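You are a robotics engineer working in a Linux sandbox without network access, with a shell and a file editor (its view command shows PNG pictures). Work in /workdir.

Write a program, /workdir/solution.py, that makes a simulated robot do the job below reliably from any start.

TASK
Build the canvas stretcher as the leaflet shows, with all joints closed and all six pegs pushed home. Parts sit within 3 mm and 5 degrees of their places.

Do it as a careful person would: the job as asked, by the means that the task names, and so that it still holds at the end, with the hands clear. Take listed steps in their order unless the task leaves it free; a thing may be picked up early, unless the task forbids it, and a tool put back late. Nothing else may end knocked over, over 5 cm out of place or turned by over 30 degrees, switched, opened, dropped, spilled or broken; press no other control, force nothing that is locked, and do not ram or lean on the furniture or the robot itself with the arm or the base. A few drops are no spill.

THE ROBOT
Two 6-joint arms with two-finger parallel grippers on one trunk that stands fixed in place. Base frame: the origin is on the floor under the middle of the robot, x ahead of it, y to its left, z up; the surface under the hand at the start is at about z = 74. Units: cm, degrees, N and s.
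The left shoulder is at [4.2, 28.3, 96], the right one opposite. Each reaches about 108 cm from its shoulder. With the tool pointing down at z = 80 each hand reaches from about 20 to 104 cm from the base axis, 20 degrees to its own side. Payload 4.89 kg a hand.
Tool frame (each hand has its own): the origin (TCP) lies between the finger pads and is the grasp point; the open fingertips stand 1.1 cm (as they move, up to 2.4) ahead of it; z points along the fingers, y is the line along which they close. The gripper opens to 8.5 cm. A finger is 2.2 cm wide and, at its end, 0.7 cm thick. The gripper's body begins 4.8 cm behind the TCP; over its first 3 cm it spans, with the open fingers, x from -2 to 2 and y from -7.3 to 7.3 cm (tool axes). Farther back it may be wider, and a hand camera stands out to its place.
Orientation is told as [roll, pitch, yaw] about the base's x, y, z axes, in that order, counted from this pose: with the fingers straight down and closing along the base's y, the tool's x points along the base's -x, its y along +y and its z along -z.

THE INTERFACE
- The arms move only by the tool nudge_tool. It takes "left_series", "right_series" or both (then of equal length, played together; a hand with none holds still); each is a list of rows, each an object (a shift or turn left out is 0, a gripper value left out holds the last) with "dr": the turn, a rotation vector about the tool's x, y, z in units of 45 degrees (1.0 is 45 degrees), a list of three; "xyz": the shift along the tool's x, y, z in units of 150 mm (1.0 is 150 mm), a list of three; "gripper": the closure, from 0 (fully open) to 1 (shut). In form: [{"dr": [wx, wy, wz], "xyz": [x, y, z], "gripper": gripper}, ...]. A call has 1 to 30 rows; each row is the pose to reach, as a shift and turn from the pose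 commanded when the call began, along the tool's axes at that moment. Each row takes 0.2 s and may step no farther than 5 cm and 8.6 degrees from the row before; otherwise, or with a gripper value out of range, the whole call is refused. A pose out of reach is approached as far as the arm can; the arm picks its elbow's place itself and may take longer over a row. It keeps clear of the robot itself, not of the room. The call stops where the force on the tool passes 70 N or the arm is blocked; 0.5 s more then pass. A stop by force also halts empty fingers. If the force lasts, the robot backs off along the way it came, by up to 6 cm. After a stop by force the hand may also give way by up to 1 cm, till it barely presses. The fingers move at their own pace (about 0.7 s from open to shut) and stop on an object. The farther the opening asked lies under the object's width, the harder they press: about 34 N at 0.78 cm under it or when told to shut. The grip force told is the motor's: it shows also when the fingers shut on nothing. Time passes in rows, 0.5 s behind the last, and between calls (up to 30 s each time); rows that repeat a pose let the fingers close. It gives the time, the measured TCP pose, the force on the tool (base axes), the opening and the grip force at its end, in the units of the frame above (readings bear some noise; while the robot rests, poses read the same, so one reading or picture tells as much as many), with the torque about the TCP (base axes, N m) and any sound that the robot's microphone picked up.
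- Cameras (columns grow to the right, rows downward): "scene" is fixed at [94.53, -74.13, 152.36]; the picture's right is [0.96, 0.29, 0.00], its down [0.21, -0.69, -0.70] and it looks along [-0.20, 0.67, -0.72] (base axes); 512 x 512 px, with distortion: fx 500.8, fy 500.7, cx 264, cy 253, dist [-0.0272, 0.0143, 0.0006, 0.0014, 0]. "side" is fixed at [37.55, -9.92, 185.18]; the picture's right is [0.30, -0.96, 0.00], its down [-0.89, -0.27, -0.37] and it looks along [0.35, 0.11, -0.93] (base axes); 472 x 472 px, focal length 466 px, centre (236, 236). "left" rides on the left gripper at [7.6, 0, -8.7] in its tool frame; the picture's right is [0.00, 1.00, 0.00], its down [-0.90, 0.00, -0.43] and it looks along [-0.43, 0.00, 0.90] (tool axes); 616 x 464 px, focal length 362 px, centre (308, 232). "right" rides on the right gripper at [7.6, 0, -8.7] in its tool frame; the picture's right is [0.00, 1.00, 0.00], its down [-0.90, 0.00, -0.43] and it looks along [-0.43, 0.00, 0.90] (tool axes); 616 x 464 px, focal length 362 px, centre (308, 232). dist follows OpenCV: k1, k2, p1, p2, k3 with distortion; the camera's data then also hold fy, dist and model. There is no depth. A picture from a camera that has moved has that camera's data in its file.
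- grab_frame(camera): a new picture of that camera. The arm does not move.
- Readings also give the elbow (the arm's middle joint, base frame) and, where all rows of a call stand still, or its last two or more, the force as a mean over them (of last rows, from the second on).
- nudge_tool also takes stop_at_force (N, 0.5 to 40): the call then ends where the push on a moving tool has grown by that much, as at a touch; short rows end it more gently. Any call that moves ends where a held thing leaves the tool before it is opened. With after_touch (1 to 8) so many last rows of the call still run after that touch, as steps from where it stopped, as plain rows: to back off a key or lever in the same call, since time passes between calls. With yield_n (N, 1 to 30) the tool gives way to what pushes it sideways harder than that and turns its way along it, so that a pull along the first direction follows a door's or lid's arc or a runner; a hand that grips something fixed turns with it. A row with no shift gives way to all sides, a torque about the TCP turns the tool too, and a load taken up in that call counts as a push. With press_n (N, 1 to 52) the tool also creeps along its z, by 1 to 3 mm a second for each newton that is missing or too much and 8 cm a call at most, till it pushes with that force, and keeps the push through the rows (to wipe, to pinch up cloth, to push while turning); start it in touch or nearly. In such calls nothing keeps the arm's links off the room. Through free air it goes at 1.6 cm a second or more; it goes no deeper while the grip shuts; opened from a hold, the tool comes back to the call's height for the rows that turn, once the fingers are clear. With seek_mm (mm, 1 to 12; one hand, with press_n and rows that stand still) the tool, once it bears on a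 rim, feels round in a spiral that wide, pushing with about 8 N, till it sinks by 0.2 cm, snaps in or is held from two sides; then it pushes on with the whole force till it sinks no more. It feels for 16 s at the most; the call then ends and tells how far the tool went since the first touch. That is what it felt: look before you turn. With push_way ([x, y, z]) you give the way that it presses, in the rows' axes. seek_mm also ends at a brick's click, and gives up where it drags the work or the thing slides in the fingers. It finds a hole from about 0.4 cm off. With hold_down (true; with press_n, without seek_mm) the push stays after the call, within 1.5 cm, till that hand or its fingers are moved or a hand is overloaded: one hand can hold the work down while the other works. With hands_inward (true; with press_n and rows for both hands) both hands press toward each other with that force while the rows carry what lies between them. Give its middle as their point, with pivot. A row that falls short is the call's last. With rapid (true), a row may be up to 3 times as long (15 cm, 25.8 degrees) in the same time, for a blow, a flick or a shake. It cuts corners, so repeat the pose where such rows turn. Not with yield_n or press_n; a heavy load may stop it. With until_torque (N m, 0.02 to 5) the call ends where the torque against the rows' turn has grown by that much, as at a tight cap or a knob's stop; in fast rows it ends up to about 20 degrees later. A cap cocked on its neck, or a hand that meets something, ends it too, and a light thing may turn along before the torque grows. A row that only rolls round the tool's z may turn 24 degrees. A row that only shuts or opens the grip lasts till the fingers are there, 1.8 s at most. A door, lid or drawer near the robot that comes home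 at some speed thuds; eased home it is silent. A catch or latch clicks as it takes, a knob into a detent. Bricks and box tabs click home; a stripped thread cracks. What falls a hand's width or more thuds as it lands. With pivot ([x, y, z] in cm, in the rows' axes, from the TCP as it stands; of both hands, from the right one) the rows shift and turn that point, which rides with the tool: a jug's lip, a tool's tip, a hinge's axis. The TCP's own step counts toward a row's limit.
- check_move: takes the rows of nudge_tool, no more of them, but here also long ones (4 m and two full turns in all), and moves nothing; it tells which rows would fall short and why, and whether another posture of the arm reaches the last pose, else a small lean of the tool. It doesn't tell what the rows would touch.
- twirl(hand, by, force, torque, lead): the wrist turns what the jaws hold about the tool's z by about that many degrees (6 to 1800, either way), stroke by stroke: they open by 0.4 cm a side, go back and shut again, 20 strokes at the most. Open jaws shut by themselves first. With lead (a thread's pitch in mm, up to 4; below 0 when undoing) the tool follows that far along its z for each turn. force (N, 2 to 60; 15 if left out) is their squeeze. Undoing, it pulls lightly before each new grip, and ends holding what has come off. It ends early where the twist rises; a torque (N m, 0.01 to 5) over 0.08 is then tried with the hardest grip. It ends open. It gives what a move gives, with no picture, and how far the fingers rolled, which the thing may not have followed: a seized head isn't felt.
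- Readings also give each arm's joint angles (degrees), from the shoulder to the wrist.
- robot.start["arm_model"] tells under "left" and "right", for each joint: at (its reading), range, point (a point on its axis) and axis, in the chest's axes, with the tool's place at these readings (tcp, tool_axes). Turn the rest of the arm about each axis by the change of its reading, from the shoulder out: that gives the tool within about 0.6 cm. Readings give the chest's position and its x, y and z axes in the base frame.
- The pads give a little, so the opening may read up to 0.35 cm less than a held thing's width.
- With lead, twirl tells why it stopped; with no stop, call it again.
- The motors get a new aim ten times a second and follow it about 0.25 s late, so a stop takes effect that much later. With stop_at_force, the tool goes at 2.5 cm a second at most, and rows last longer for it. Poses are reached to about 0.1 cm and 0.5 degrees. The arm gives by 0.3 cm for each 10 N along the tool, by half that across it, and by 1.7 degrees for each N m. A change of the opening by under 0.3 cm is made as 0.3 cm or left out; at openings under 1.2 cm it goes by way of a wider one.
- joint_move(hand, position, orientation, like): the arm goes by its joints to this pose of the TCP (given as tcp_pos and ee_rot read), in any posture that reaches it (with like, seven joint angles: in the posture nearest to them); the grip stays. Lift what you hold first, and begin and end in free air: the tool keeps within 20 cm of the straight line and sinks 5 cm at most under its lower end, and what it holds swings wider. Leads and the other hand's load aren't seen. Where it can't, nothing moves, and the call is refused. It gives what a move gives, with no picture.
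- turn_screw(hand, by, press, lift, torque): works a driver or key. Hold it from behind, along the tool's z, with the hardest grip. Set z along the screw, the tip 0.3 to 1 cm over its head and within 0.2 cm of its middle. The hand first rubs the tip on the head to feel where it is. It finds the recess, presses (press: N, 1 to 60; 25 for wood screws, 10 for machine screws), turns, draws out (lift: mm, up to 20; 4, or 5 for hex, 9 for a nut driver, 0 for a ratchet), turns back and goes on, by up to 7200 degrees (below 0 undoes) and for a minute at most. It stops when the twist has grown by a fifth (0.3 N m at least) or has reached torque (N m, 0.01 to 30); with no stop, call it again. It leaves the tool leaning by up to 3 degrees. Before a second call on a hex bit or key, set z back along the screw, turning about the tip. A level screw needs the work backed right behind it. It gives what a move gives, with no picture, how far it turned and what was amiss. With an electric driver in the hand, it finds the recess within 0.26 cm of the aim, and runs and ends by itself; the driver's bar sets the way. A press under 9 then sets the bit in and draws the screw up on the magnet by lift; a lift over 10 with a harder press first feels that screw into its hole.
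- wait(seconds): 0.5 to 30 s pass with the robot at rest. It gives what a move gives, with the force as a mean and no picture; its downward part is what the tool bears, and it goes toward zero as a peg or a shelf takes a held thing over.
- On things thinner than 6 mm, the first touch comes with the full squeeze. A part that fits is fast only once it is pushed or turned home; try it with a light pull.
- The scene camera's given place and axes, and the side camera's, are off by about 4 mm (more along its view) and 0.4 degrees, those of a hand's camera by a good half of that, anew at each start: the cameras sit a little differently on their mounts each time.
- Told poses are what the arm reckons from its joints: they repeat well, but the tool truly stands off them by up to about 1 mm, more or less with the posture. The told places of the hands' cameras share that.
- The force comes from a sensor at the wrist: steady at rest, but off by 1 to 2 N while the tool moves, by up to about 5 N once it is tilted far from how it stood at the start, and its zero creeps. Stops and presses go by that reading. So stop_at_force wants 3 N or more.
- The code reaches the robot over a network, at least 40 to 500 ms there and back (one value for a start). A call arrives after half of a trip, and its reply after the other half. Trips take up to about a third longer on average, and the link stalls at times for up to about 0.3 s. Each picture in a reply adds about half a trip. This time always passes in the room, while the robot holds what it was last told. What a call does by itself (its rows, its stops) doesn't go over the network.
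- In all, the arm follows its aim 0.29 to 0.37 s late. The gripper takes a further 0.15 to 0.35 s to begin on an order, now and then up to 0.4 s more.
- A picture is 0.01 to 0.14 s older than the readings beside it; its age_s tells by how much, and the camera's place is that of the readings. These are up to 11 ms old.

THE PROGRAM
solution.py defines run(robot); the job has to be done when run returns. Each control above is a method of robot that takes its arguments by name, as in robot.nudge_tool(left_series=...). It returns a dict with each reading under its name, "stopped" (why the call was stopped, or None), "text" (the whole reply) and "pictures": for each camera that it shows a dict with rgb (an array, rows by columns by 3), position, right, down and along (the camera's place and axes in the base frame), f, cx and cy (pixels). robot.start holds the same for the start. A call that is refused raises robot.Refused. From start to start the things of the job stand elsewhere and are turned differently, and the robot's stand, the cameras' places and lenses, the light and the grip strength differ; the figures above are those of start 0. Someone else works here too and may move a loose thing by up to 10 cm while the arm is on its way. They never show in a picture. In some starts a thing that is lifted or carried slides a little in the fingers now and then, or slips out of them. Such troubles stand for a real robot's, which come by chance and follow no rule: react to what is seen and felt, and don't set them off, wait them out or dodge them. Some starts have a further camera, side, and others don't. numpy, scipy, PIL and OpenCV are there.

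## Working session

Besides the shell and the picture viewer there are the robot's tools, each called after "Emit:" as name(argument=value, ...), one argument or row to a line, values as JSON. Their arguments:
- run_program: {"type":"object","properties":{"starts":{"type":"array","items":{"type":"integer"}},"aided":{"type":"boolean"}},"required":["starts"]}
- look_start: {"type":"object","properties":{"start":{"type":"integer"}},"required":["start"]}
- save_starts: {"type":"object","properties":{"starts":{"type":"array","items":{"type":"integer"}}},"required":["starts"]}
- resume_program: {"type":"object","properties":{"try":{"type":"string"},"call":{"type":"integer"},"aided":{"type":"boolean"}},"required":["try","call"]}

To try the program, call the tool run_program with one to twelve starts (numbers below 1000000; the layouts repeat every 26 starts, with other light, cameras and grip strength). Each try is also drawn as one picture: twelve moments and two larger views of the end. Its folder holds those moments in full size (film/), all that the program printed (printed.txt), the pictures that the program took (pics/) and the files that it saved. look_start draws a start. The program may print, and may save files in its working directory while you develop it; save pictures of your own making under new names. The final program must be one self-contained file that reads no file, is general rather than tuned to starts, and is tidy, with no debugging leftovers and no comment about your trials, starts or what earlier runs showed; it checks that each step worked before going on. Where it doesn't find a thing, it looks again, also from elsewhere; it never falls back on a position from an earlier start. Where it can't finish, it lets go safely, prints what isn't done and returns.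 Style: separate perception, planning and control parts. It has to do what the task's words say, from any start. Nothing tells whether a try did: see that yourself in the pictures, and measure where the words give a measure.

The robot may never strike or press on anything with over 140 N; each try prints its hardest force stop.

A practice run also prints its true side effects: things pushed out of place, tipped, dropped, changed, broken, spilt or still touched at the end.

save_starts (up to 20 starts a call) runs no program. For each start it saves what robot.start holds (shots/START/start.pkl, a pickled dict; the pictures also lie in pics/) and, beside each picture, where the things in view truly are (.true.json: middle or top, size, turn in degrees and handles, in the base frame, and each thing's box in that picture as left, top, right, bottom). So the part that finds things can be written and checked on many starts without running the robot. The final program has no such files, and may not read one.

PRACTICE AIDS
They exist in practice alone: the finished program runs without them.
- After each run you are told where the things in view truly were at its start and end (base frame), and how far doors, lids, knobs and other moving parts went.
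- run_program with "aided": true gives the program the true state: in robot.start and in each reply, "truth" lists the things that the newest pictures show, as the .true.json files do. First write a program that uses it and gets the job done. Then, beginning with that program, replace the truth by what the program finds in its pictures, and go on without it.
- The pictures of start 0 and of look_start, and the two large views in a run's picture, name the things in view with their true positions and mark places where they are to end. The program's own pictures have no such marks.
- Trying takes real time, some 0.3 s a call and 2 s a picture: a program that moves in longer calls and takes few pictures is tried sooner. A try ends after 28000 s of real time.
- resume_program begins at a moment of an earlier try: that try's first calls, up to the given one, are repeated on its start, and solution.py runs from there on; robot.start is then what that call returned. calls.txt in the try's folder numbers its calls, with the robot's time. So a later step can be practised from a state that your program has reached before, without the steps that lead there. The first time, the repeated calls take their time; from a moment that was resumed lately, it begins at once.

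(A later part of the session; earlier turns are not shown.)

```bash
cd /workdir && cat > dev/lg.sh <<'E'
#!/bin/bash
# lg.sh RUN from to : compact log between call numbers
awk -v a=${2:-0} -v b=${3:-99999} '{ if ($1 ~ /^[0-9]+$/) n=$1; if (n>=a && n<=b) print }' /workdir/runs/$1/printed.txt | grep -v -E '^ {10}(peg rack|long bar|short bar)|> recover $|> survey $' | cut -c1-${W:-190}
E
chmod +x dev/lg.sh; dev/lg.sh 014_start4 0 700
```

```text
   0 > set_up 
  19   < calibrate #9 right True [-0.22   0.002 -0.282  0.025 -0.15   0.181] [84.00 -38.00 76.60 yaw 0.06]
  58   < calibrate #27 left True [-0.07   0.035 -0.005  0.013 -0.16  -0.048] [78.57 29.98 75.72 yaw 92.25]
  58 < survey #27 
          [ 86.2 -29.2  76.3]/0 [ 95.9 -31.5  76.3]/0 [70.8 -9.9 76.3]/0 [ 74.9 -41.2  76.3]/0 [ 87.6 -49.   74.7]/90 [ 94.3 -51.4  74.7]/90
  58 > stow_peg peg[[ 95.94 -31.48  76.3 ] axis [0. 0. 1.]]
  58   > set_peg peg rack
  63     < inspect #29 right peg [[ 95.89 -31.42  76.3 ] axis [-0.  0.  1.]] err [-0.01 -0.02  0.  ] tilt 0
  75     < take #29 right w 1.41 open 3.0 cost 0.2 at [ 95.93 -31.42  79.11] yaw -90 lean 0 F [-0.2  0.7 -0.4]
  78     held peg #30 tip moved [-0.028 -0.008  0.002] axis [ 0.008 -0.     0.   ]
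  86 > stow_peg peg[[70.81 -9.91 76.3 ] axis [0. 0. 1.]]
  86   > set_peg peg rack
  90     < inspect #32 right peg [[70.9 -9.9 76.3] axis [-0.  0.  1.]] err [-0. -0. -0.] tilt 0
  94     < take #32 right w 1.37 open 3.0 cost 0.0 at [70.89 -9.91 79.22] yaw 15 lean 0 F [-0.2  0.4 -0.1]
  97     held peg #33 tip moved [-0.008 -0.005  0.004] axis [ 0.016 -0.     0.   ]
 105 > stow_peg peg[[ 86.2  -29.17  76.3 ] axis [0. 0. 1.]]
 105   > set_peg peg rack
 109     < inspect #35 right peg [[ 86.19 -29.08  76.3 ] axis [-0. -0.  1.]] err [-0.01  0.02  0.  ] tilt 0
 116     < take #35 right w 1.37 open 3.0 cost 0.6 at [ 86.17 -29.07  79.22] yaw -270 lean 0 F [-0.5  0.9 -0.1]
 119     held peg #36 tip moved [ 0.002 -0.003  0.002] axis [ 0.012 -0.     0.   ]
 127 > stow_peg peg[[ 74.87 -41.18  76.3 ] axis [0. 0. 1.]]
 127   > set_peg peg rack
 131     < inspect #38 right peg [[ 74.89 -41.03  76.3 ] axis [-0.  0.  1.]] err [-0.01 -0.03  0.  ] tilt 0
 143     < take #38 right w 1.37 open 3.0 cost 3.8 at [ 74.67 -41.12  79.38] yaw -0 lean 12 F [-0.5  0.9  0.1]
 146     held peg #39 tip moved [ 0.038  0.016 -0.005] axis [ 0.005  0.    -0.001]
 154 > stow_peg peg[[ 87.56 -49.04  74.7 ] axis [-0.5   0.87  0.  ]]
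 154   > set_peg peg rack
 158     < inspect #41 right peg [[ 87.48 -48.92  74.7 ] axis [-0.49  0.87 -0.  ]] err [-0.02 -0.02 -0.  ] tilt 90
 167     < take #41 right w 1.37 open 3.0 cost 2.9 at [ 86.46 -47.18  76.66] yaw -241 lean 45 F [ 1.5 -0.6 -1.1]
 170     held peg #42 tip moved [-0.029 -0.015  0.026] axis [-0.001 -0.     0.001]
 178 > stow_peg peg[[ 94.3  -51.43  74.7 ] axis [0.17 0.98 0.  ]]
 178   > set_peg peg rack[ 89.988 -40.555  76.599]
 178   > lay_out_peg peg[[ 94.3  -51.43  74.7 ] axis [0.17 0.98 0.  ]]
 182     < inspect #44 right peg [[ 94.33 -51.34  74.7 ] axis [ 0.  1. -0.]] err [ 0.03 -0.04 -0.  ] tilt 90
 190     < take #44 right w 1.37 open 3.0 cost 0.5 at [ 94.33 -50.58  76.59] yaw -90 lean 0 F [ 0.1  0.8 -0.4]
 195     < put_down #44 [83.03 -15.86 75.60 yaw -71.26 p 0.0 r 90.0]
 195 > stow_peg peg[[ 81.74 -16.34  75.66] axis [-0.95 -0.32  0.  ]]
 195   > set_peg peg rack[ 89.988 -40.555  76.599]
 195   > lay_out_peg peg[[ 81.74 -16.34  75.66] axis [-0.95 -0.32  0.  ]]
 200     < inspect #46 right peg [[ 81.5  -15.67  75.6 ] axis [-0.95 -0.32 -0.  ]] err [ 0.    0.03 -0.  ] tilt 90
 212     < take #46 right w 1.41 open 3.0 cost 0.6 at [ 80.81 -15.87  77.53] yaw 19 lean 0 F [ 0.1  0.6 -0.3]
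 217     < put_down #46 [83.03 -15.86 75.60 yaw -71.26 p 0.0 r 90.0]
 217 > stow_peg peg[[ 81.75 -16.36  75.61] axis [-0.95 -0.32 -0.  ]]
 217   > set_peg peg rack[ 89.988 -40.555  76.599]
 217   > lay_out_peg peg[[ 81.75 -16.36  75.61] axis [-0.95 -0.32 -0.  ]]
 222     < inspect #48 right peg [[ 81.67 -16.4   75.6 ] axis [-0.95 -0.32  0.  ]] err [-0.03 -0.    0.  ] tilt 90
 234     < take #48 right w 1.41 open 3.0 cost 0.6 at [ 80.91 -16.69  77.51] yaw 18 lean 0 F [ 0.   0.8 -0.3]
 242     < put_down #48 [83.03 -15.86 75.60 yaw -71.26 p 0.0 r 90.0]
 242 > stow_peg peg[[ 81.71 -16.32  75.64] axis [-0.95 -0.33 -0.01]]
 242   > set_peg peg rack[ 89.988 -40.555  76.599]
 242   > lay_out_peg peg[[ 81.71 -16.32  75.64] axis [-0.95 -0.33 -0.01]]
 247     < inspect #50 right peg [[ 81.58 -15.79  75.6 ] axis [-0.95 -0.32  0.  ]] err [-0.02  0.01  0.  ] tilt 90
 253     < take #50 right w 1.37 open 3.0 cost 0.6 at [ 80.84 -16.04  77.57] yaw 19 lean 0 F [0.3 0.4 0.1]
 262     < put_down #50 [83.03 -15.86 75.60 yaw -71.26 p 0.0 r 90.0]
 262 > stow_peg peg[[ 81.71 -16.34  75.67] axis [-0.95 -0.32  0.  ]]
 262   > set_peg peg rack[ 89.988 -40.555  76.599]
 262   > lay_out_peg peg[[ 81.71 -16.34  75.67] axis [-0.95 -0.32  0.  ]]
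 267     < inspect #52 right peg [[ 81.69 -16.34  75.6 ] axis [-0.95 -0.31  0.  ]] err [-0.01  0.06  0.  ] tilt 90
 271     < take #52 right w 1.37 open 3.0 cost 0.6 at [ 80.93 -16.56  77.52] yaw 18 lean 0 F [0.3 0.5 0.2]
 276     < put_down #52 [83.03 -15.86 75.60 yaw -71.26 p 0.0 r 90.0]
 276 > stow_peg peg[[ 81.75 -16.28  75.64] axis [-0.95 -0.32 -0.01]]
 276   > set_peg peg rack[ 89.988 -40.555  76.599]
 276   > lay_out_peg peg[[ 81.75 -16.28  75.64] axis [-0.95 -0.32 -0.01]]
 281     < inspect #54 right peg [[ 81.71 -16.27  75.6 ] axis [-0.95 -0.32  0.  ]] err [0.01 0.03 0.  ] tilt 90
 289     < take #54 right w 1.37 open 3.0 cost 0.6 at [ 80.94 -16.54  77.54] yaw 19 lean 0 F [ 0.2  0.6 -0.5]
 298     < put_down #54 [83.03 -15.86 75.60 yaw -71.26 p 0.0 r 90.0]
 298 > stow_peg peg[[ 81.68 -16.32  75.63] axis [-0.95 -0.32 -0.  ]]
 298   > set_peg peg rack[ 89.988 -40.555  76.599]
 298   > lay_out_peg peg[[ 81.68 -16.32  75.63] axis [-0.95 -0.32 -0.  ]]
 303     < inspect #56 right peg [[ 81.7  -16.31  75.6 ] axis [-0.95 -0.32 -0.  ]] err [ 0.   -0.01 -0.  ] tilt 90
 307     < take #56 right w 1.37 open 3.0 cost 0.6 at [ 80.97 -16.54  77.53] yaw 19 lean 0 F [0.2 0.4 0. ]
 312     < put_down #56 [83.03 -15.86 75.60 yaw -71.26 p 0.0 r 90.0]
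 312 > stow_peg peg[[ 81.69 -16.24  75.68] axis [-0.95 -0.32  0.  ]]
 312   > set_peg peg rack[ 89.988 -40.555  76.599]
 312   > lay_out_peg peg[[ 81.69 -16.24  75.68] axis [-0.95 -0.32  0.  ]]
 317     < inspect #58 right peg [[ 81.7  -16.28  75.6 ] axis [-0.95 -0.32 -0.  ]] err [-0.    0.02  0.  ] tilt 90
 324     < take #58 right w 1.37 open 3.0 cost 0.6 at [ 80.98 -16.54  77.53] yaw 18 lean 0 F [ 0.4  0.7 -0.2]
 329     < put_down #58 [83.03 -15.86 75.60 yaw -71.26 p 0.0 r 90.0]
 329 > stow_peg peg[[ 81.7  -16.34  75.59] axis [-0.95 -0.32  0.  ]]
 329   > set_peg peg rack[ 89.988 -40.555  76.599]
 329   > lay_out_peg peg[[ 81.7  -16.34  75.59] axis [-0.95 -0.32  0.  ]]
 334     < inspect #60 right peg [[ 81.7  -16.34  75.6 ] axis [-0.95 -0.32  0.  ]] err [-0.    0.06  0.  ] tilt 90
 342     < take #60 right w 1.37 open 3.0 cost 0.6 at [ 80.93 -16.56  77.52] yaw 19 lean 0 F [ 0.4  0.3 -0.4]
 347     < put_down #60 [83.03 -15.86 75.60 yaw -71.26 p 0.0 r 90.0]
 347 > stow_peg peg[[ 81.79 -16.29  75.6 ] axis [-0.95 -0.32 -0.  ]]
 347   > set_peg peg rack[ 89.988 -40.555  76.599]
 347   > lay_out_peg peg[[ 81.79 -16.29  75.6 ] axis [-0.95 -0.32 -0.  ]]
 352     < inspect #62 right peg [[ 81.79 -16.28  75.6 ] axis [-0.95 -0.32 -0.  ]] err [-0.01  0.02 -0.  ] tilt 90
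 361     < take #62 right w 1.37 open 3.0 cost 0.6 at [ 81.05 -16.51  77.48] yaw 18 lean 0 F [ 0.3  0.6 -0.1]
 367     < put_down #62 [83.03 -15.86 75.60 yaw -71.26 p 0.0 r 90.0]
 367 > stow_peg peg[[ 81.71 -16.31  75.62] axis [-0.95 -0.32 -0.  ]]
 367   > set_peg peg rack[ 89.988 -40.555  76.599]
 367   > lay_out_peg peg[[ 81.71 -16.31  75.62] axis [-0.95 -0.32 -0.  ]]
 372     < inspect #64 right peg [[ 81.7  -16.29  75.6 ] axis [-0.95 -0.32  0.  ]] err [-0.    0.01  0.  ] tilt 90
 380     < take #64 right w 1.37 open 3.0 cost 0.6 at [ 80.92 -16.48  77.49] yaw 19 lean 0 F [ 0.3  0.6 -0.5]
 385     < put_down #64 [83.03 -15.86 75.60 yaw -71.26 p 0.0 r 90.0]
 385 > stow_peg peg[[ 81.67 -16.38  75.69] axis [-0.95 -0.32  0.  ]]
 385   > set_peg peg rack[ 89.988 -40.555  76.599]
 385   > lay_out_peg peg[[ 81.67 -16.38  75.69] axis [-0.95 -0.32  0.  ]]
 390     < inspect #66 right peg [[ 81.76 -16.65  75.6 ] axis [-0.95 -0.32 -0.  ]] err [ 0.06 -0.05  0.  ] tilt 90
 401     < take #66 right w 1.41 open 3.0 cost 0.6 at [ 81.04 -16.9   77.51] yaw 19 lean 0 F [0.2 0.6 0.2]
 406     < put_down #66 [83.03 -15.86 75.60 yaw -71.26 p 0.0 r 90.0]
 406 > stow_peg peg[[ 81.72 -16.27  75.66] axis [-0.95 -0.32 -0.  ]]
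 406   > set_peg peg rack[ 89.988 -40.555  76.599]
 406   > lay_out_peg peg[[ 81.72 -16.27  75.66] axis [-0.95 -0.32 -0.  ]]
 411     < inspect #68 right peg [[ 81.79 -16.51  75.6 ] axis [-0.94 -0.33 -0.  ]] err [-0.01 -0.01  0.  ] tilt 90
 416     < take #68 right w 1.37 open 3.0 cost 0.6 at [ 81.03 -16.72  77.51] yaw 19 lean 0 F [0.1 1.2 0.3]
 421     < put_down #68 [83.03 -15.86 75.60 yaw -71.26 p 0.0 r 90.0]
 421 > stow_peg peg[[ 81.75 -16.27  75.67] axis [-0.95 -0.32 -0.  ]]
 421   > set_peg peg rack[ 89.988 -40.555  76.599]
 421   > lay_out_peg peg[[ 81.75 -16.27  75.67] axis [-0.95 -0.32 -0.  ]]
 426     < inspect #70 right peg [[ 81.67 -16.19  75.6 ] axis [-0.94 -0.33  0.  ]] err [-0.03  0.01  0.  ] tilt 90
 430     < take #70 right w 1.41 open 3.0 cost 0.6 at [ 80.92 -16.44  77.49] yaw 19 lean 0 F [0.  0.7 0.4]
 436     < put_down #70 [83.03 -15.86 75.60 yaw -71.26 p 0.0 r 90.0]
 436 > stow_peg peg[[ 81.72 -16.31  75.58] axis [-0.95 -0.32  0.01]]
 436   > set_peg peg rack[ 89.988 -40.555  76.599]
 436   > lay_out_peg peg[[ 81.72 -16.31  75.58] axis [-0.95 -0.32  0.01]]
 441     < inspect #72 right peg [[ 81.69 -16.31  75.6 ] axis [-0.95 -0.31  0.  ]] err [-0.01 -0.01  0.  ] tilt 90
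 450     < take #72 right w 1.41 open 3.0 cost 0.6 at [ 80.94 -16.58  77.56] yaw 18 lean 0 F [ 0.1  0.5 -0.4]
 459     < put_down #72 [83.03 -15.86 75.60 yaw -71.26 p 0.0 r 90.0]
 459 > stow_peg peg[[ 81.7  -16.3   75.67] axis [-0.95 -0.32 -0.  ]]
 459   > set_peg peg rack[ 89.988 -40.555  76.599]
 459   > lay_out_peg peg[[ 81.7  -16.3   75.67] axis [-0.95 -0.32 -0.  ]]
 464     < inspect #74 right peg [[ 81.69 -16.28  75.6 ] axis [-0.94 -0.33  0.  ]] err [-0.01  0.02  0.  ] tilt 90
 470     < take #74 right w 1.41 open 3.0 cost 0.6 at [ 80.94 -16.54  77.53] yaw 20 lean 0 F [0.  0.5 0. ]
 476     < put_down #74 [83.03 -15.86 75.60 yaw -71.26 p 0.0 r 90.0]
 476 > stow_peg peg[[ 81.64 -16.33  75.63] axis [-0.94 -0.33  0.  ]]
 476   > set_peg peg rack[ 89.988 -40.555  76.599]
 476   > lay_out_peg peg[[ 81.64 -16.33  75.63] axis [-0.94 -0.33  0.  ]]
 481     < inspect #76 right peg [[ 81.65 -16.32  75.6 ] axis [-0.95 -0.32 -0.  ]] err [ 0.05 -0.02  0.  ] tilt 90
 493     < take #76 right w 1.41 open 3.0 cost 0.6 at [ 80.89 -16.55  77.54] yaw 19 lean 0 F [ 0.   0.9 -0.7]
 498     < put_down #76 [83.03 -15.86 75.60 yaw -71.26 p 0.0 r 90.0]
 498 > stow_peg peg[[ 81.71 -16.34  75.63] axis [-0.95 -0.32  0.  ]]
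 498   > set_peg peg rack[ 89.988 -40.555  76.599]
 498   > lay_out_peg peg[[ 81.71 -16.34  75.63] axis [-0.95 -0.32  0.  ]]
 503     < inspect #78 right peg [[ 81.95 -17.17  75.6 ] axis [-0.94 -0.33  0.  ]] err [-0.05  0.03  0.  ] tilt 90
 512     < take #78 right w 1.37 open 3.0 cost 0.6 at [ 81.19 -17.43  77.54] yaw 20 lean 0 F [ 0.5  0.7 -0.1]
 517     < put_down #78 [83.03 -15.86 75.60 yaw -71.26 p 0.0 r 90.0]
 517 > stow_peg peg[[ 81.65 -16.34  75.61] axis [-0.95 -0.32  0.  ]]
 517   > set_peg peg rack[ 89.988 -40.555  76.599]
 517   > lay_out_peg peg[[ 81.65 -16.34  75.61] axis [-0.95 -0.32  0.  ]]
 522     < inspect #80 right peg [[ 81.64 -16.33  75.6 ] axis [-0.94 -0.33 -0.  ]] err [-0.06  0.07  0.  ] tilt 90
 531     < take #80 right w 1.37 open 3.0 cost 0.6 at [ 80.9  -16.59  77.53] yaw 19 lean 0 F [ 0.   0.6 -0.7]
 536     < put_down #80 [83.03 -15.86 75.60 yaw -71.26 p 0.0 r 90.0]
 536 > stow_peg peg[[ 81.68 -16.25  75.62] axis [-0.95 -0.32  0.  ]]
 536   > set_peg peg rack[ 89.988 -40.555  76.599]
 536   > lay_out_peg peg[[ 81.68 -16.25  75.62] axis [-0.95 -0.32  0.  ]]
 541     < inspect #82 right peg [[ 81.65 -16.25  75.6 ] axis [-0.95 -0.32  0.  ]] err [-0.05  0.05  0.  ] tilt 90
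 549     < take #82 right w 1.37 open 3.0 cost 0.6 at [ 80.96 -16.55  77.54] yaw 19 lean 0 F [ 0.1  0.8 -0.4]
 558     < put_down #82 [83.03 -15.86 75.60 yaw -71.26 p 0.0 r 90.0]
 558 > stow_peg peg[[ 81.78 -16.31  75.64] axis [-0.95 -0.32  0.  ]]
 558   > set_peg peg rack[ 89.988 -40.555  76.599]
 558   > lay_out_peg peg[[ 81.78 -16.31  75.64] axis [-0.95 -0.32  0.  ]]
 563     < inspect #84 right peg [[ 81.72 -16.35  75.6 ] axis [-0.95 -0.33 -0.  ]] err [ 0.02 -0.05 -0.  ] tilt 90
 573     < take #84 right w 1.37 open 3.0 cost 0.6 at [ 80.95 -16.61  77.45] yaw 19 lean 0 F [ 0.2  0.8 -0.1]
 580     < put_down #84 [83.03 -15.86 75.60 yaw -71.26 p 0.0 r 90.0]
 580 > stow_peg peg[[ 81.74 -16.31  75.59] axis [-0.95 -0.32 -0.  ]]
 580   > set_peg peg rack[ 89.988 -40.555  76.599]
 580   > lay_out_peg peg[[ 81.74 -16.31  75.59] axis [-0.95 -0.32 -0.  ]]
 585     < inspect #86 right peg [[ 81.74 -16.27  75.6 ] axis [-0.94 -0.34 -0.  ]] err [ 0.04  0.03 -0.  ] tilt 90
 595     < take #86 right w 1.37 open 3.0 cost 0.6 at [ 80.92 -16.49  77.56] yaw 20 lean 0 F [ 0.2  0.7 -0.5]
 601     < put_down #86 [83.03 -15.86 75.60 yaw -71.26 p 0.0 r 90.0]
 601 > stow_peg peg[[ 81.72 -16.29  75.66] axis [-0.95 -0.32 -0.  ]]
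 601   > set_peg peg rack[ 89.988 -40.555  76.599]
 601   > lay_out_peg peg[[ 81.72 -16.29  75.66] axis [-0.95 -0.32 -0.  ]]
 606     < inspect #88 right peg [[ 81.74 -16.28  75.6 ] axis [-0.94 -0.33  0.  ]] err [-0.06  0.02  0.  ] tilt 90
 618     < take #88 right w 1.37 open 3.0 cost 0.6 at [ 81.   -16.51  77.48] yaw 19 lean 0 F [0.3 0.4 0.1]
 627     < put_down #88 [83.03 -15.86 75.60 yaw -71.26 p 0.0 r 90.0]
 627 > stow_peg peg[[ 81.76 -16.29  75.6 ] axis [-0.95 -0.32  0.  ]]
 627   > set_peg peg rack[ 89.988 -40.555  76.599]
 627   > lay_out_peg peg[[ 81.76 -16.29  75.6 ] axis [-0.95 -0.32  0.  ]]
 632     < inspect #90 right peg [[ 81.74 -16.31  75.6 ] axis [-0.95 -0.32  0.  ]] err [-0.06 -0.01  0.  ] tilt 90
 636     < take #90 right w 1.37 open 3.0 cost 0.6 at [ 80.99 -16.55  77.56] yaw 19 lean 0 F [-0.3  0.7  0.4]
 639     · right {'stop_at_force': 10}  dF [ 0.  -0.5  2.7] miss [0.012 0.04  0.024] w 1.37 
 641     < put_down #90 [83.03 -15.86 75.60 yaw -71.26 p 0.0 r 90.0]
 641 > stow_peg peg[[ 81.73 -16.27  75.63] axis [-0.95 -0.32 -0.01]]
 641   > set_peg peg rack[ 89.988 -40.555  76.599]
 641   > lay_out_peg peg[[ 81.73 -16.27  75.63] axis [-0.95 -0.32 -0.01]]
 646     < inspect #92 right peg [[ 81.72 -16.28  75.6 ] axis [-0.94 -0.33 -0.  ]] err [ 0.02  0.02 -0.  ] tilt 90
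 652     < take #92 right w 1.37 open 3.0 cost 0.6 at [ 80.96 -16.56  77.55] yaw 19 lean 0 F [ 0.   0.6 -0.2]
 657     < put_down #92 [83.03 -15.86 75.60 yaw -71.26 p 0.0 r 90.0]
 657 > stow_peg peg[[ 81.63 -16.34  75.62] axis [-0.95 -0.32  0.  ]]
 657   > set_peg peg rack[ 89.988 -40.555  76.599]
 657   > lay_out_peg peg[[ 81.63 -16.34  75.62] axis [-0.95 -0.32  0.  ]]
 662     < inspect #94 right peg [[ 81.65 -16.34  75.6 ] axis [-0.94 -0.33 -0.  ]] err [-0.05 -0.04  0.  ] tilt 90
 670     < take #94 right w 1.37 open 3.0 cost 0.6 at [ 80.87 -16.6   77.52] yaw 19 lean 0 F [0.1 0.7 0.2]
 676     < put_down #94 [83.03 -15.86 75.60 yaw -71.26 p 0.0 r 90.0]
 676 > stow_peg peg[[ 81.77 -16.33  75.63] axis [-0.95 -0.32  0.  ]]
 676   > set_peg peg rack[ 89.988 -40.555  76.599]
 676   > lay_out_peg peg[[ 81.77 -16.33  75.63] axis [-0.95 -0.32  0.  ]]
 681     < inspect #96 right peg [[ 81.73 -16.33  75.6 ] axis [-0.94 -0.33  0.  ]] err [-0.07 -0.03  0.  ] tilt 90
 685     < take #96 right w 1.37 open 3.0 cost 0.6 at [ 80.93 -16.58  77.51] yaw 19 lean 0 F [-0.5  0.8  0.4]
 694     < put_down #96 [83.03 -15.86 75.60 yaw -71.26 p 0.0 r 90.0]
 694 > stow_peg peg[[ 81.7  -16.28  75.61] axis [-0.94 -0.33 -0.  ]]
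 694   > set_peg peg rack[ 89.988 -40.555  76.599]
 694   > lay_out_peg peg[[ 81.7  -16.28  75.61] axis [-0.94 -0.33 -0.  ]]
 699     < inspect #98 right peg [[ 81.75 -16.27  75.6 ] axis [-0.94 -0.34  0.  ]] err [-0.05  0.03  0.  ] tilt 90
```

```bash
cd /workdir && W=170 dev/lg.sh 014_start12 0 1400 | grep -v -E "held peg|< take|> set_peg peg rack|< put_down|^ {10}\[|< survey" | awk '{k=$2" "$3; if (k!=last || $0 ~ /Looking/) print; last=k}' | head -130
```

```text
   0 > set_up 
  19   < calibrate #9 right True [ 0.04  -0.031 -0.344 -0.12  -0.057 -0.147] [84.02 -43.01 76.60 yaw 0.06]
  58 > stow_peg peg[[ 70.02 -36.69  76.3 ] axis [0. 0. 1.]]
  63     < inspect #29 right peg [[ 70.12 -36.6   76.3 ] axis [-0.  0.  1.]] err [0.02 0.   0.  ] tilt 0
  79 > stow_peg peg[[ 73.87 -35.37  76.3 ] axis [0. 0. 1.]]
  84     < inspect #32 right peg [[ 73.9 -35.3  76.3] axis [ 0. -0.  1.]] err [-0. -0.  0.] tilt 0
 103 > stow_peg peg[[ 67.15 -26.25  75.4 ] axis [0. 0. 1.]]
 107     < inspect #35 right peg [[ 67.2  -26.17  75.4 ] axis [-0. -0.  1.]] err [0.   0.03 0.  ] tilt 0
 123 > stow_peg peg[[ 69.65 -49.24  76.3 ] axis [0. 0. 1.]]
 127     < inspect #38 right peg [[ 69.71 -49.12  76.3 ] axis [-0.  0.  1.]] err [ 0.01 -0.02 -0.  ] tilt 0
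 150 > stow_peg peg[[ 93.51 -40.6   76.3 ] axis [0. 0. 1.]]
 154     < inspect #41 right peg [[ 93.51 -40.49  76.3 ] axis [-0.  0.  1.]] err [0.01 0.01 0.  ] tilt 0
 169 > stow_peg peg[[ 81.2  -57.63  74.7 ] axis [-0.17  0.98  0.  ]]
 173     < inspect #44 right peg [[ 81.17 -57.62  74.7 ] axis [-0.11  0.99 -0.  ]] err [-0.03 -0.02 -0.  ] tilt 90
 194     · right {'stop_at_force': 8}  dF [-0.4 -2.6  1. ] miss [-0.065  0.012  0.026] w 1.35 
 196 > park short bar[69.75 -0.10 75.80 yaw 82.86]
 198   < inspect #46 right short bar [69.70 -0.07 75.80 yaw 82.91] err [-0.    0.03 -0.  ] tilt 0
 219 > park long bar[85.00 -23.12 75.80 yaw 156.20]
 222   < inspect #47 right long bar [84.99 -23.06 75.80 yaw 156.17] err [-0.01  0.04 -0.  ] tilt 0
 232 > seat_first [94.39 -35.49 75.80 yaw 4.63][77.33 -36.80 75.80 yaw 0.08]
 232   > bring long bar[94.39 -35.49 75.80 yaw 4.63]
 235     < inspect #48 right long bar [94.37 -35.54 75.80 yaw 4.53] err [-0.03 -0.04 -0.  ] tilt 0
 248 > seat_first [77.35 -33.73 75.80 yaw 0.10][77.33 -36.80 75.80 yaw 0.08]
 251   < inspect #49 right long bar [77.37 -33.80 75.80 yaw -0.01] err [-0.03  0.   -0.  ] tilt 0
 270   < review #51 A [-6.59 1.76 75.80 yaw 0.32] rack [84.03 -43.02 76.60 yaw 0.03] gaps {}
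 270 > bring short bar[87.33 8.69 75.80 yaw 88.82]
 272   < inspect #52 right short bar [87.31 8.71 75.80 yaw 88.79] err [ 0.01  0.01 -0.  ] tilt 0
 288   · right {'stop_at_force': 10} stopped in row 11 (rig dF [0.1 0.1 1.4] miss [ 0.007 -0.014  1.832] w 2.19 
Looking again: the right hand lost what it held
 313 > join_short 1
 337   < line_up #68 [ 0.041 -0.028  0.     0.    -0.    -0.266]
 344 < join_short #69 A [-6.53 1.72 75.80 yaw 0.03] rack [83.98 -43.03 76.60 yaw 0.02] gaps {1: 0.123}
 344 > seat_first [77.45 -36.81 75.80 yaw 0.05][83.98 -36.80 75.80 yaw 0.02]
 346   < inspect #70 right long bar [77.43 -36.78 75.80 yaw 0.10] err [ 0.03  0.02 -0.  ] tilt 0
 362   < review #73 A [0.04 1.81 75.80 yaw 0.41] rack [83.99 -43.05 76.60 yaw 0.02] gaps {1: 0.11}
 362 > bring short bar[71.93 7.51 75.80 yaw 90.28]
 364   < inspect #74 right short bar [71.95 7.52 75.80 yaw 90.34] err [ 0.05  0.02 -0.  ] tilt 0
 375   · right {'stop_at_force': 10}  dF [-0.4 -0.3  4.5] miss [0.053 0.01  0.18 ] w 3.4 
 377 > join_short 0
 393   < line_up #78 [-0.008 -0.048  0.    -0.    -0.     0.098]
 400 < join_short #79 A [0.02 1.75 75.80 yaw 0.07] rack [83.99 -43.05 76.60 yaw 0.02] gaps {1: 0.244, 0: -0.028}
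 400 > bring short bar[94.38 33.68 75.80 yaw 49.51]
 403   < inspect #80 left short bar [94.39 33.76 75.80 yaw 49.60] err [-0.01  0.06 -0.  ] tilt 0
 422   · left {'stop_at_force': 10}  dF [0.  0.3 2.7] miss [ 0.055 -0.039  0.08 ] w 3.4 
 424 > bring short bar[72.02 17.41 75.80 yaw 89.80]
 428   < inspect #81 right short bar [72.00 17.41 75.80 yaw 89.97] err [-0.    0.01  0.  ] tilt 0
 446 > join_short -1
 455   · right {'stop_at_force': 6}  dF [-2.   0.6  2.1] miss [ 0.016 -0.03   0.04 ] w 3.4 
 456   < line_up #84 [ 0.027 -0.012  0.    -0.    -0.     0.084]
 457   · right {'stop_at_force': 6}  dF [ 1.1 -0.5 -2.7] miss [ 0.042 -0.025  0.06 ] w 3.4 
 463 < join_short #85 A [0.02 1.76 75.80 yaw 0.19] rack [83.99 -43.05 76.60 yaw 0.02] gaps {1: 0.207, 0: -0.039, -1: -0.027} tips [-0.03, -0.17, -0.4]
 463 > bring long bar[80.89 9.44 75.80 yaw 89.98]
 465   < inspect #86 right long bar [80.91 9.39 75.80 yaw 90.02] err [ 0.01 -0.01 -0.  ] tilt 0
 482 > join_second 
 487   < review #88 A [0.03 1.78 75.80 yaw 0.13] rack [84.03 -43.08 76.60 yaw 0.14] gaps {1: 0.238, 0: -0.003, -1: 0.002} tips [-0.03, -0.16, -0.38] B [[-0.01, -0.01, -0.
 487   > swing_short 1 0.377
 498 > join_short 1
 516 < join_short #90 A [-0.04 1.81 75.80 yaw 0.18] rack [84.03 -43.08 76.60 yaw 0.14] gaps {1: -0.02, 0: -0.034, -1: -0.019} tips [0.06, -0.08, 0.15] B [[0.08, 0.08, 0.0
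 516 > join_second 
 520   < review #92 A [0.01 1.78 75.80 yaw 0.26] rack [84.03 -43.05 76.60 yaw 0.00] gaps {1: -0.023, 0: -0.003, -1: -0.005} tips [-0.01, -0.14, 0.1] B [[0.01, 0.01, 0.01]
 520   > swing_short 0 0.246
 531 > join_second 
 536   < review #94 A [0.02 1.76 75.80 yaw -0.03] rack [84.03 -43.05 76.60 yaw 0.12] gaps {1: 0.082, 0: -0.022, -1: 0.002} tips [-0.08, 0.04, -0.01] B [[-0.09, -0.09, -0.
 552   < line_up #98 [-0.009 -0.051 -0.    -0.    -0.     0.082]
 555   · right {'stop_at_force': 6}  dF [-1.7  5.6  4.1] miss [-0.016  0.228 -0.03 ] w 3.4 
 562   < review #100 A [0.02 1.76 75.80 yaw 0.00] rack [84.04 -43.08 76.60 yaw 0.04] gaps {1: -0.003, 0: -0.017, -1: -0.002} tips [0.03, 0.04, -0.06] B [[0.01, 0.01, 0.01
 562 > set_peg long bar[ 84.055 -36.813  76.699]
 564   < inspect #101 right peg [[ 84.05 -40.46  76.4 ] axis [-0.  0.  1.]] err [ 0.05  0.04 -0.  ] tilt 0
 577   · right {} stopped in row 4 (righ dF [-0.1 -0.2 -0.6] miss [0.01  0.    0.041] w 0.24 
Looking again: the right hand lost what it held
 601 > park long bar[84.03 -16.24 75.80 yaw 0.04]
 603   < inspect #112 right long bar [84.03 -16.27 75.80 yaw 0.03] err [ 0.03 -0.07  0.  ] tilt 0
 619   · right {'stop_at_force': 10}  dF [ 0.1 -0.1  3.3] miss [ 0.086 -0.02   0.07 ] w 3.4 
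 621 > bring short bar[70.80 -26.48 76.16 yaw 89.92 p 0.4 r 35.3]
Looking again: a short bar is not seen where it should be
 651 > park short bar[70.54 -12.44 75.34 yaw 88.93 p 3.0 r 2.3]
 653   < inspect #125 right short bar [70.72 -12.44 75.80 yaw 90.08] err [0.02 0.26 0.  ] tilt 0
 669   · right {'stop_at_force': 10}  dF [-0.5  0.1  5.8] miss [-0.034  0.058  0.12 ] w 3.4 
 671 > seat_first [84.09 -23.03 75.80 yaw 0.07][83.98 -36.77 75.80 yaw 0.09]
Looking again: things are not where they were
 701 > park long bar[70.36 -7.77 75.80 yaw 90.30]
 703   < inspect #138 right long bar [70.38 -7.80 75.80 yaw 90.28] err [ 0.08 -0.    0.  ] tilt 0
 719   · right {'stop_at_force': 10}  dF [-0.6  0.   5.7] miss [0.106 0.024 0.11 ] w 3.4 
 721 > seat_first [91.07 -7.78 75.80 yaw 90.69][83.98 -36.75 75.80 yaw 0.13]
Looking again: a long bar is not seen where it should be
 750 > seat_first [83.88 -7.19 75.80 yaw 0.85][83.96 -36.76 75.80 yaw 0.07]
 752   < inspect #151 right long bar [83.89 -7.18 75.80 yaw 0.76] err [-0.01  0.02 -0.  ] tilt 0
Looking again: a peg rack is not seen where it should be
 777 > seat_first [83.88 -7.19 75.80 yaw 0.82][83.98 -36.77 75.80 yaw 0.06]
 779   < inspect #163 right long bar [83.87 -7.17 75.80 yaw 0.87] err [-0.03  0.03 -0.  ] tilt 0
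Looking again: a peg rack is not seen where it should be
 804 > park short bar[97.01 3.19 76.40 yaw 90.10 p 0.5 r -19.8]
 806   < inspect #175 right short bar [97.15 3.19 75.80 yaw 89.93] err [-0.05 -0.11  0.  ] tilt 0
 816   · left {} stopped in row 4 (left dF [-0.4  0.1  1.1] miss [ 0.   -0.02  0.38] w 2.16 
Looking again: the left hand lost what it held
 840 > seat_first [84.30 -7.19 75.80 yaw 0.57][83.99 -36.78 75.80 yaw 0.07]
 842   < inspect #186 right long bar [84.30 -7.17 75.80 yaw 0.63] err [-0.    0.03 -0.  ] tilt 0
Looking again: a peg rack is not seen where it should be
 867 > set_peg long bar[84.286 -7.18  76.699]
 869   < inspect #198 right peg [[ 83.94 -40.59  76.4 ] axis [-0. -0.  1.]] err [-0.06 -0.09 -0.  ] tilt 0
 892 > seat_first [84.31 -7.20 75.80 yaw 0.62][83.98 -36.78 75.80 yaw 0.10]
 894   < inspect #200 right long bar [84.28 -7.18 75.80 yaw 0.65] err [-0.02  0.02 -0.  ] tilt 0
Looking again: a peg rack is not seen where it should be
 919 > seat_first [84.32 -7.19 75.80 yaw 0.58][83.99 -36.73 75.80 yaw 0.05]
 921   < inspect #212 right long bar [84.29 -7.18 75.80 yaw 0.54] err [-0.01  0.02 -0.  ] tilt 0
Looking again: a peg rack is not seen where it should be
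 946 > seat_first [84.31 -7.20 75.80 yaw 0.56][83.95 -36.80 75.80 yaw 0.11]
 948   < inspect #224 right long bar [84.26 -7.15 75.80 yaw 0.54] err [-0.04  0.05 -0.  ] tilt 0
Looking again: a peg rack is not seen where it should be
 973 > park short bar[97.06 3.28 76.87 yaw 90.42 p 1.0 r 4.2]
 976   < inspect #236 left short bar [97.62 3.28 75.80 yaw 89.79] err [ 0.02 -0.02  0.  ] tilt 0
 980   · left {} stopped in row 5 (left dF [ 0.8 -0.1  0.1] miss [-0.007 -0.081  0.421] w 2.24 
Looking again: the left hand lost what it held
1004 > seat_first [84.77 -7.18 75.80 yaw 0.35][84.02 -36.76 75.80 yaw 0.15]
1006   < inspect #247 right long bar [84.78 -7.17 75.80 yaw 0.38] err [-0.02  0.03 -0.  ] tilt 0
Looking again: a peg rack is not seen where it should be
1031 > park short bar[98.20 3.14 75.89 yaw 89.70 p -0.3 r -21.0]
1033   < inspect #259 right long bar [84.88 13.62 75.80 yaw -0.07] err [-0.02  0.02  0.  ] tilt 0
1045   · right {'stop_at_force': 10}  dF [-0.7 -0.2  2.4] miss [0.032 0.052 0.175] w 3.4 
1047 > park short bar[98.20 3.14 75.89 yaw 89.70 p -0.3 r -21.0]
Looking again: things are not where they were
1074 > seat_first [83.95 -1.26 75.80 yaw 0.51][83.99 -36.78 75.80 yaw 0.03]
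1076   < inspect #271 right long bar [83.93 -1.26 75.80 yaw 0.43] err [ 0.03  0.04 -0.  ] tilt 0
Looking again: a peg rack is not seen where it should be
1101 > seat_first [83.95 -1.29 75.80 yaw 0.51][83.94 -36.75 75.80 yaw 0.04]
1103   < inspect #283 right long bar [83.94 -1.25 75.80 yaw 0.43] err [ 0.04  0.05 -0.  ] tilt 0
Looking again: a peg rack is not seen where it should be
1128 > press_peg ('first', 0)
1135   · right {'stop_at_force': 5} stopped in row 17 (rig dF [0.3 0.4 1. ] miss [-0.025 -0.064  0.26 ] w 0.0 
1135   > press 48 at [83.92 -1.33 80.29]
```

```bash
cd /workdir && W=170 dev/lg.sh 014_start19 0 1000 | grep -v -E "held peg|< take|> set_peg peg rack|< put_down|^ {10}\[|< survey|press|stop_at_force': (5|10)" | head -90
```

```text
   0 > set_up 
  19   < calibrate #9 right True [-0.067  0.007  0.165 -0.091 -0.3   -0.172] [89.01 -38.04 76.60 yaw -0.07]
  58   < calibrate #27 left True [ 0.005 -0.001 -0.038  0.083  0.233  0.34 ] [78.94 29.02 75.51 yaw 89.73]
  58 > stow_peg peg[[ 85.3  -13.51  76.3 ] axis [0. 0. 1.]]
  63     < inspect #29 right peg [[ 85.33 -13.55  76.3 ] axis [-0.  0.  1.]] err [ 0.03 -0.05  0.  ] tilt 0
  80 > stow_peg peg[[ 83.09 -17.84  76.3 ] axis [0. 0. 1.]]
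Looking again: things are not where they were
 108 > stow_peg peg[[ 83.1  -17.83  76.3 ] axis [0. 0. 1.]]
 112     < inspect #44 right peg [[ 83.13 -17.82  76.3 ] axis [-0. -0.  1.]] err [ 0.03 -0.02  0.  ] tilt 0
 135 > stow_peg peg[[ 91.24 -13.7   76.3 ] axis [0. 0. 1.]]
 139     < inspect #47 right peg [[ 91.2  -13.77  76.3 ] axis [-0.  0.  1.]] err [ 0.   -0.07  0.  ] tilt 0
 157 > stow_peg peg[[ 73.42 -33.88  76.3 ] axis [0. 0. 1.]]
 162     < inspect #50 right peg [[ 73.51 -33.84  76.3 ] axis [0. 0. 1.]] err [ 0.01 -0.04  0.  ] tilt 0
 182 > stow_peg peg[[ 75.02 -42.22  76.3 ] axis [0. 0. 1.]]
 186     < inspect #53 right peg [[ 75.12 -42.1   76.3 ] axis [-0. -0.  1.]] err [ 0.02 -0.    0.  ] tilt 0
 201 > stow_peg peg[[ 97.14 -33.17  76.3 ] axis [0. 0. 1.]]
 205     < inspect #56 right peg [[ 97.16 -33.03  76.3 ] axis [-0.  0.  1.]] err [ 0.06 -0.03  0.  ] tilt 4
 221 > park long bar[88.75 -0.72 75.80 yaw 147.56]
 223   < inspect #58 right long bar [88.74 -0.76 75.80 yaw 147.51] err [ 0.04 -0.06  0.  ] tilt 0
 240 > seat_first [92.36 -23.09 75.80 yaw -0.97][82.34 -31.79 75.80 yaw -0.08]
 240   > bring long bar[92.36 -23.09 75.80 yaw -0.97]
 243     < inspect #59 right long bar [92.39 -23.07 75.80 yaw -0.99] err [-0.01  0.03  0.  ] tilt 0
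 253 > seat_first [82.42 -28.73 75.80 yaw 0.00][82.34 -31.79 75.80 yaw -0.08]
 256   < inspect #60 right long bar [82.38 -28.76 75.80 yaw -0.17] err [-0.02 -0.06  0.  ] tilt 0
 275   < review #62 A [-6.75 1.78 75.80 yaw -0.20] rack [89.01 -38.03 76.60 yaw -0.00] gaps {}
 275 > bring short bar[102.89 26.96 75.80 yaw 93.15]
Looking again: a short bar is not seen where it should be
 303 > bring short bar[102.88 26.99 75.80 yaw 93.04]
 306   < inspect #75 left short bar [102.83 27.04 75.80 yaw 92.77] err [-0.27 -0.06 -0.  ] tilt 0
Looking again: the grip on a short bar failed
 338 > bring short bar[103.03 26.96 75.80 yaw 93.16]
Looking again: a short bar is not seen where it should be
 366 > bring short bar[103.04 26.99 75.80 yaw 93.13]
Looking again: a short bar is not seen where it should be
 394 > bring short bar[103.00 26.98 75.80 yaw 93.09]
Looking again: a short bar is not seen where it should be
 423 > bring short bar[103.03 26.97 75.80 yaw 93.12]
 428   < inspect #123 left short bar [103.25 27.10 75.50 yaw 92.97 p 0.1 r 3.3] err [-0.05  0.   -0.3 ] tilt 0
 447 > bring short bar[79.98 -15.61 75.80 yaw 90.00]
 451   < inspect #124 right short bar [79.90 -15.64 75.80 yaw 89.59] err [-0.   -0.04  0.  ] tilt 0
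 468 > join_short 1
 482   < line_up #127 [ 0.03  -0.009  0.     0.    -0.    -0.119]
 489 < join_short #128 A [-6.74 1.75 75.80 yaw -0.02] rack [88.97 -38.06 76.60 yaw -0.04] gaps {1: -0.007}
 489 > seat_first [82.24 -31.80 75.80 yaw -0.05][88.98 -31.83 75.80 yaw -0.04]
 491   < inspect #129 right long bar [82.25 -31.83 75.80 yaw -0.09] err [ 0.05 -0.03  0.  ] tilt 0
 507   < review #132 A [0.09 1.78 75.80 yaw -0.07] rack [88.94 -38.05 76.60 yaw -0.04] gaps {1: 0.009}
 507 > bring short bar[79.04 28.96 75.80 yaw 89.76]
 509   < inspect #133 right short bar [79.03 28.97 75.80 yaw 89.92] err [ 0.03 -0.03  0.  ] tilt 0
 519 > join_short 0
 538   < line_up #139 [ 0.019 -0.053  0.     0.    -0.     0.275]
 545 < join_short #140 A [0.05 1.71 75.80 yaw -0.02] rack [88.94 -38.05 76.60 yaw -0.04] gaps {0: 0.071, 1: 0.062}
 545 > bring short bar[90.87 32.09 75.80 yaw 100.26]
 548   < inspect #141 left short bar [90.84 32.08 75.80 yaw 100.25] err [-0.06 -0.02 -0.  ] tilt 0
 567 > bring short bar[76.93 -13.56 75.80 yaw 89.90]
 571   < inspect #142 right short bar [77.00 -13.57 75.80 yaw 90.01] err [-0.   -0.07  0.  ] tilt 0
 592 > join_short -1
 605   < line_up #145 [-0.012 -0.034 -0.     0.    -0.     0.189]
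 607   · right {'stop_at_force': 6}  dF [1.7 2.2 2.2] miss [0.027 0.004 0.02 ] w 3.39 
 612 < join_short #146 A [0.10 1.73 75.80 yaw 0.10] rack [88.94 -38.05 76.60 yaw -0.04] gaps {0: 0.055, 1: 0.017, -1: 0.014} tips [-0.01, 0.15, -0.18]
 612 > bring long bar[89.13 2.52 75.80 yaw 0.45]
 614   < inspect #147 right long bar [89.10 2.48 75.80 yaw 0.39] err [ 0.   -0.02  0.  ] tilt 0
 623 > join_second 
 628   < review #149 A [0.09 1.77 75.80 yaw 0.12] rack [88.98 -38.07 76.60 yaw 0.03] gaps {0: 0.023, 1: 0.005, -1: -0.011} tips [-0.08, 0.15, -0.17] B [[-0.03, -0.03, -0.
 628   > swing_short 1 0.174
 628   > swing_short 0 -0.325
 639 > join_second 
 644   < review #151 A [0.08 1.76 75.80 yaw 0.09] rack [88.94 -38.06 76.60 yaw 0.00] gaps {0: 0.053, 1: -0.017, -1: -0.017} tips [-0.06, -0.15, -0.14] B [[-0.0, -0.0, -0.
 661   < line_up #154 [-0.024 -0.018 -0.    -0.    -0.001 -0.083]
 664   · right {'stop_at_force': 6}  dF [ 0.7  5.4 -0.4] miss [-0.03  0.22 -0.02] w 3.39 
 671   < review #156 A [0.01 1.75 75.80 yaw -0.06] rack [88.97 -38.10 76.60 yaw 0.00] gaps {0: -0.012, 1: 0.008, -1: -0.073} tips [-0.06, -0.07, -0.07] B [[-0.06, -0.06, 
 671 > set_peg long bar[ 88.984 -31.848  76.7  ]
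 673   < inspect #157 right peg [[ 89.08 -35.57  76.4 ] axis [0. 0. 1.]] err [-0.02 -0.07 -0.  ] tilt 0
 701 > set_peg long bar[ 75.689 -31.83   76.7  ]
 704   < inspect #159 right peg [[ 83.09 -35.58  76.4 ] axis [0. 0. 1.]] err [-0.01  0.02 -0.  ] tilt 0
 730 > set_peg long bar[102.33  -31.768  76.7  ]
 732   < inspect #161 right peg [[ 95.06 -35.44  76.4 ] axis [0. 0. 1.]] err [ 0.06  0.06 -0.  ] tilt 0
Looking again: a long bar is not seen where it should be
 775 > park short bar[75.27 -21.40 75.00 yaw 89.59 p 1.3 r 15.3]
 777   < inspect #173 right short bar [75.75 -21.40 75.80 yaw 90.11] err [0.05 0.1  0.  ] tilt 0
 792 > park short bar[102.74 -21.26 75.13 yaw 91.02 p 1.5 r -15.4]
Looking again: a long bar is not seen where it should be
 821 > park long bar[96.31 -10.80 75.80 yaw 90.14]
 823   < inspect #186 right long bar [96.32 -10.82 75.80 yaw 90.13] err [ 0.02 -0.02  0.  ] tilt 0
 841 > seat_first [75.55 -10.88 75.80 yaw -90.13][89.01 -31.83 75.80 yaw 0.05]
Looking again: a long bar is not seen where it should be
 870 > set_peg long bar[75.86  31.364 76.699]
 872   < inspect #199 right peg [[ 95.08 -35.51  76.4 ] axis [-0. -0.  1.]] err [-0.02 -0.11 -0.  ] tilt 0
 893   · right {'stop_at_force': 8} stopped in row 20 (rig dF [-0.5  0.4  1.5] miss [-0.052  0.06   0.713] w 1.41 
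Looking again: a peg still stands 0.8 cm proud
 928 > seat_first [89.13 31.23 75.80 yaw 179.64][89.03 -31.82 75.80 yaw -0.02]
```

```bash
cd /workdir; wc -l src/*.py dev/*; ls runs
```

```text
    15 src/00_head.py
   198 src/10_geometry.py
   312 src/20_view.py
   253 src/25_search.py
   153 src/30_scene.py
    62 src/40_kinematics.py
   287 src/50_planner.py
   116 src/60_arm.py
   275 src/70_worker.py
   404 src/80_job.py
    47 dev/base.py
     3 dev/build.sh
     7 dev/data.py
    16 dev/e1.py
    28 dev/e2.py
    14 dev/e3.py
    24 dev/e4.py
    29 dev/e5.py
    33 dev/e6.py
     6 dev/ed.py
     3 dev/lg.sh
    36 dev/lib.py
    24 dev/mont.py
    25 dev/ortho.py
    13 dev/sv.py
    22 dev/t1.py
     8 dev/t2.py
    12 dev/t3.py
     8 dev/t4.py
    20 dev/t5.py
    23 dev/t6.py
    14 dev/t7.py
    23 dev/t8.py
     7 dev/test_core.py
    80 dev/trace.py
    26 dev/x.py
  2626 total
002_start1
004_start0
005_start0
006_start7
007_start0
008_start7
009_start7
010_start33
011_start10
011_start12
011_start14
011_start19
011_start21
011_start4
012_start0
013_start0
013_start1
013_start2
014_start10
014_start11
014_start12
014_start19
014_start4
014_start9
```

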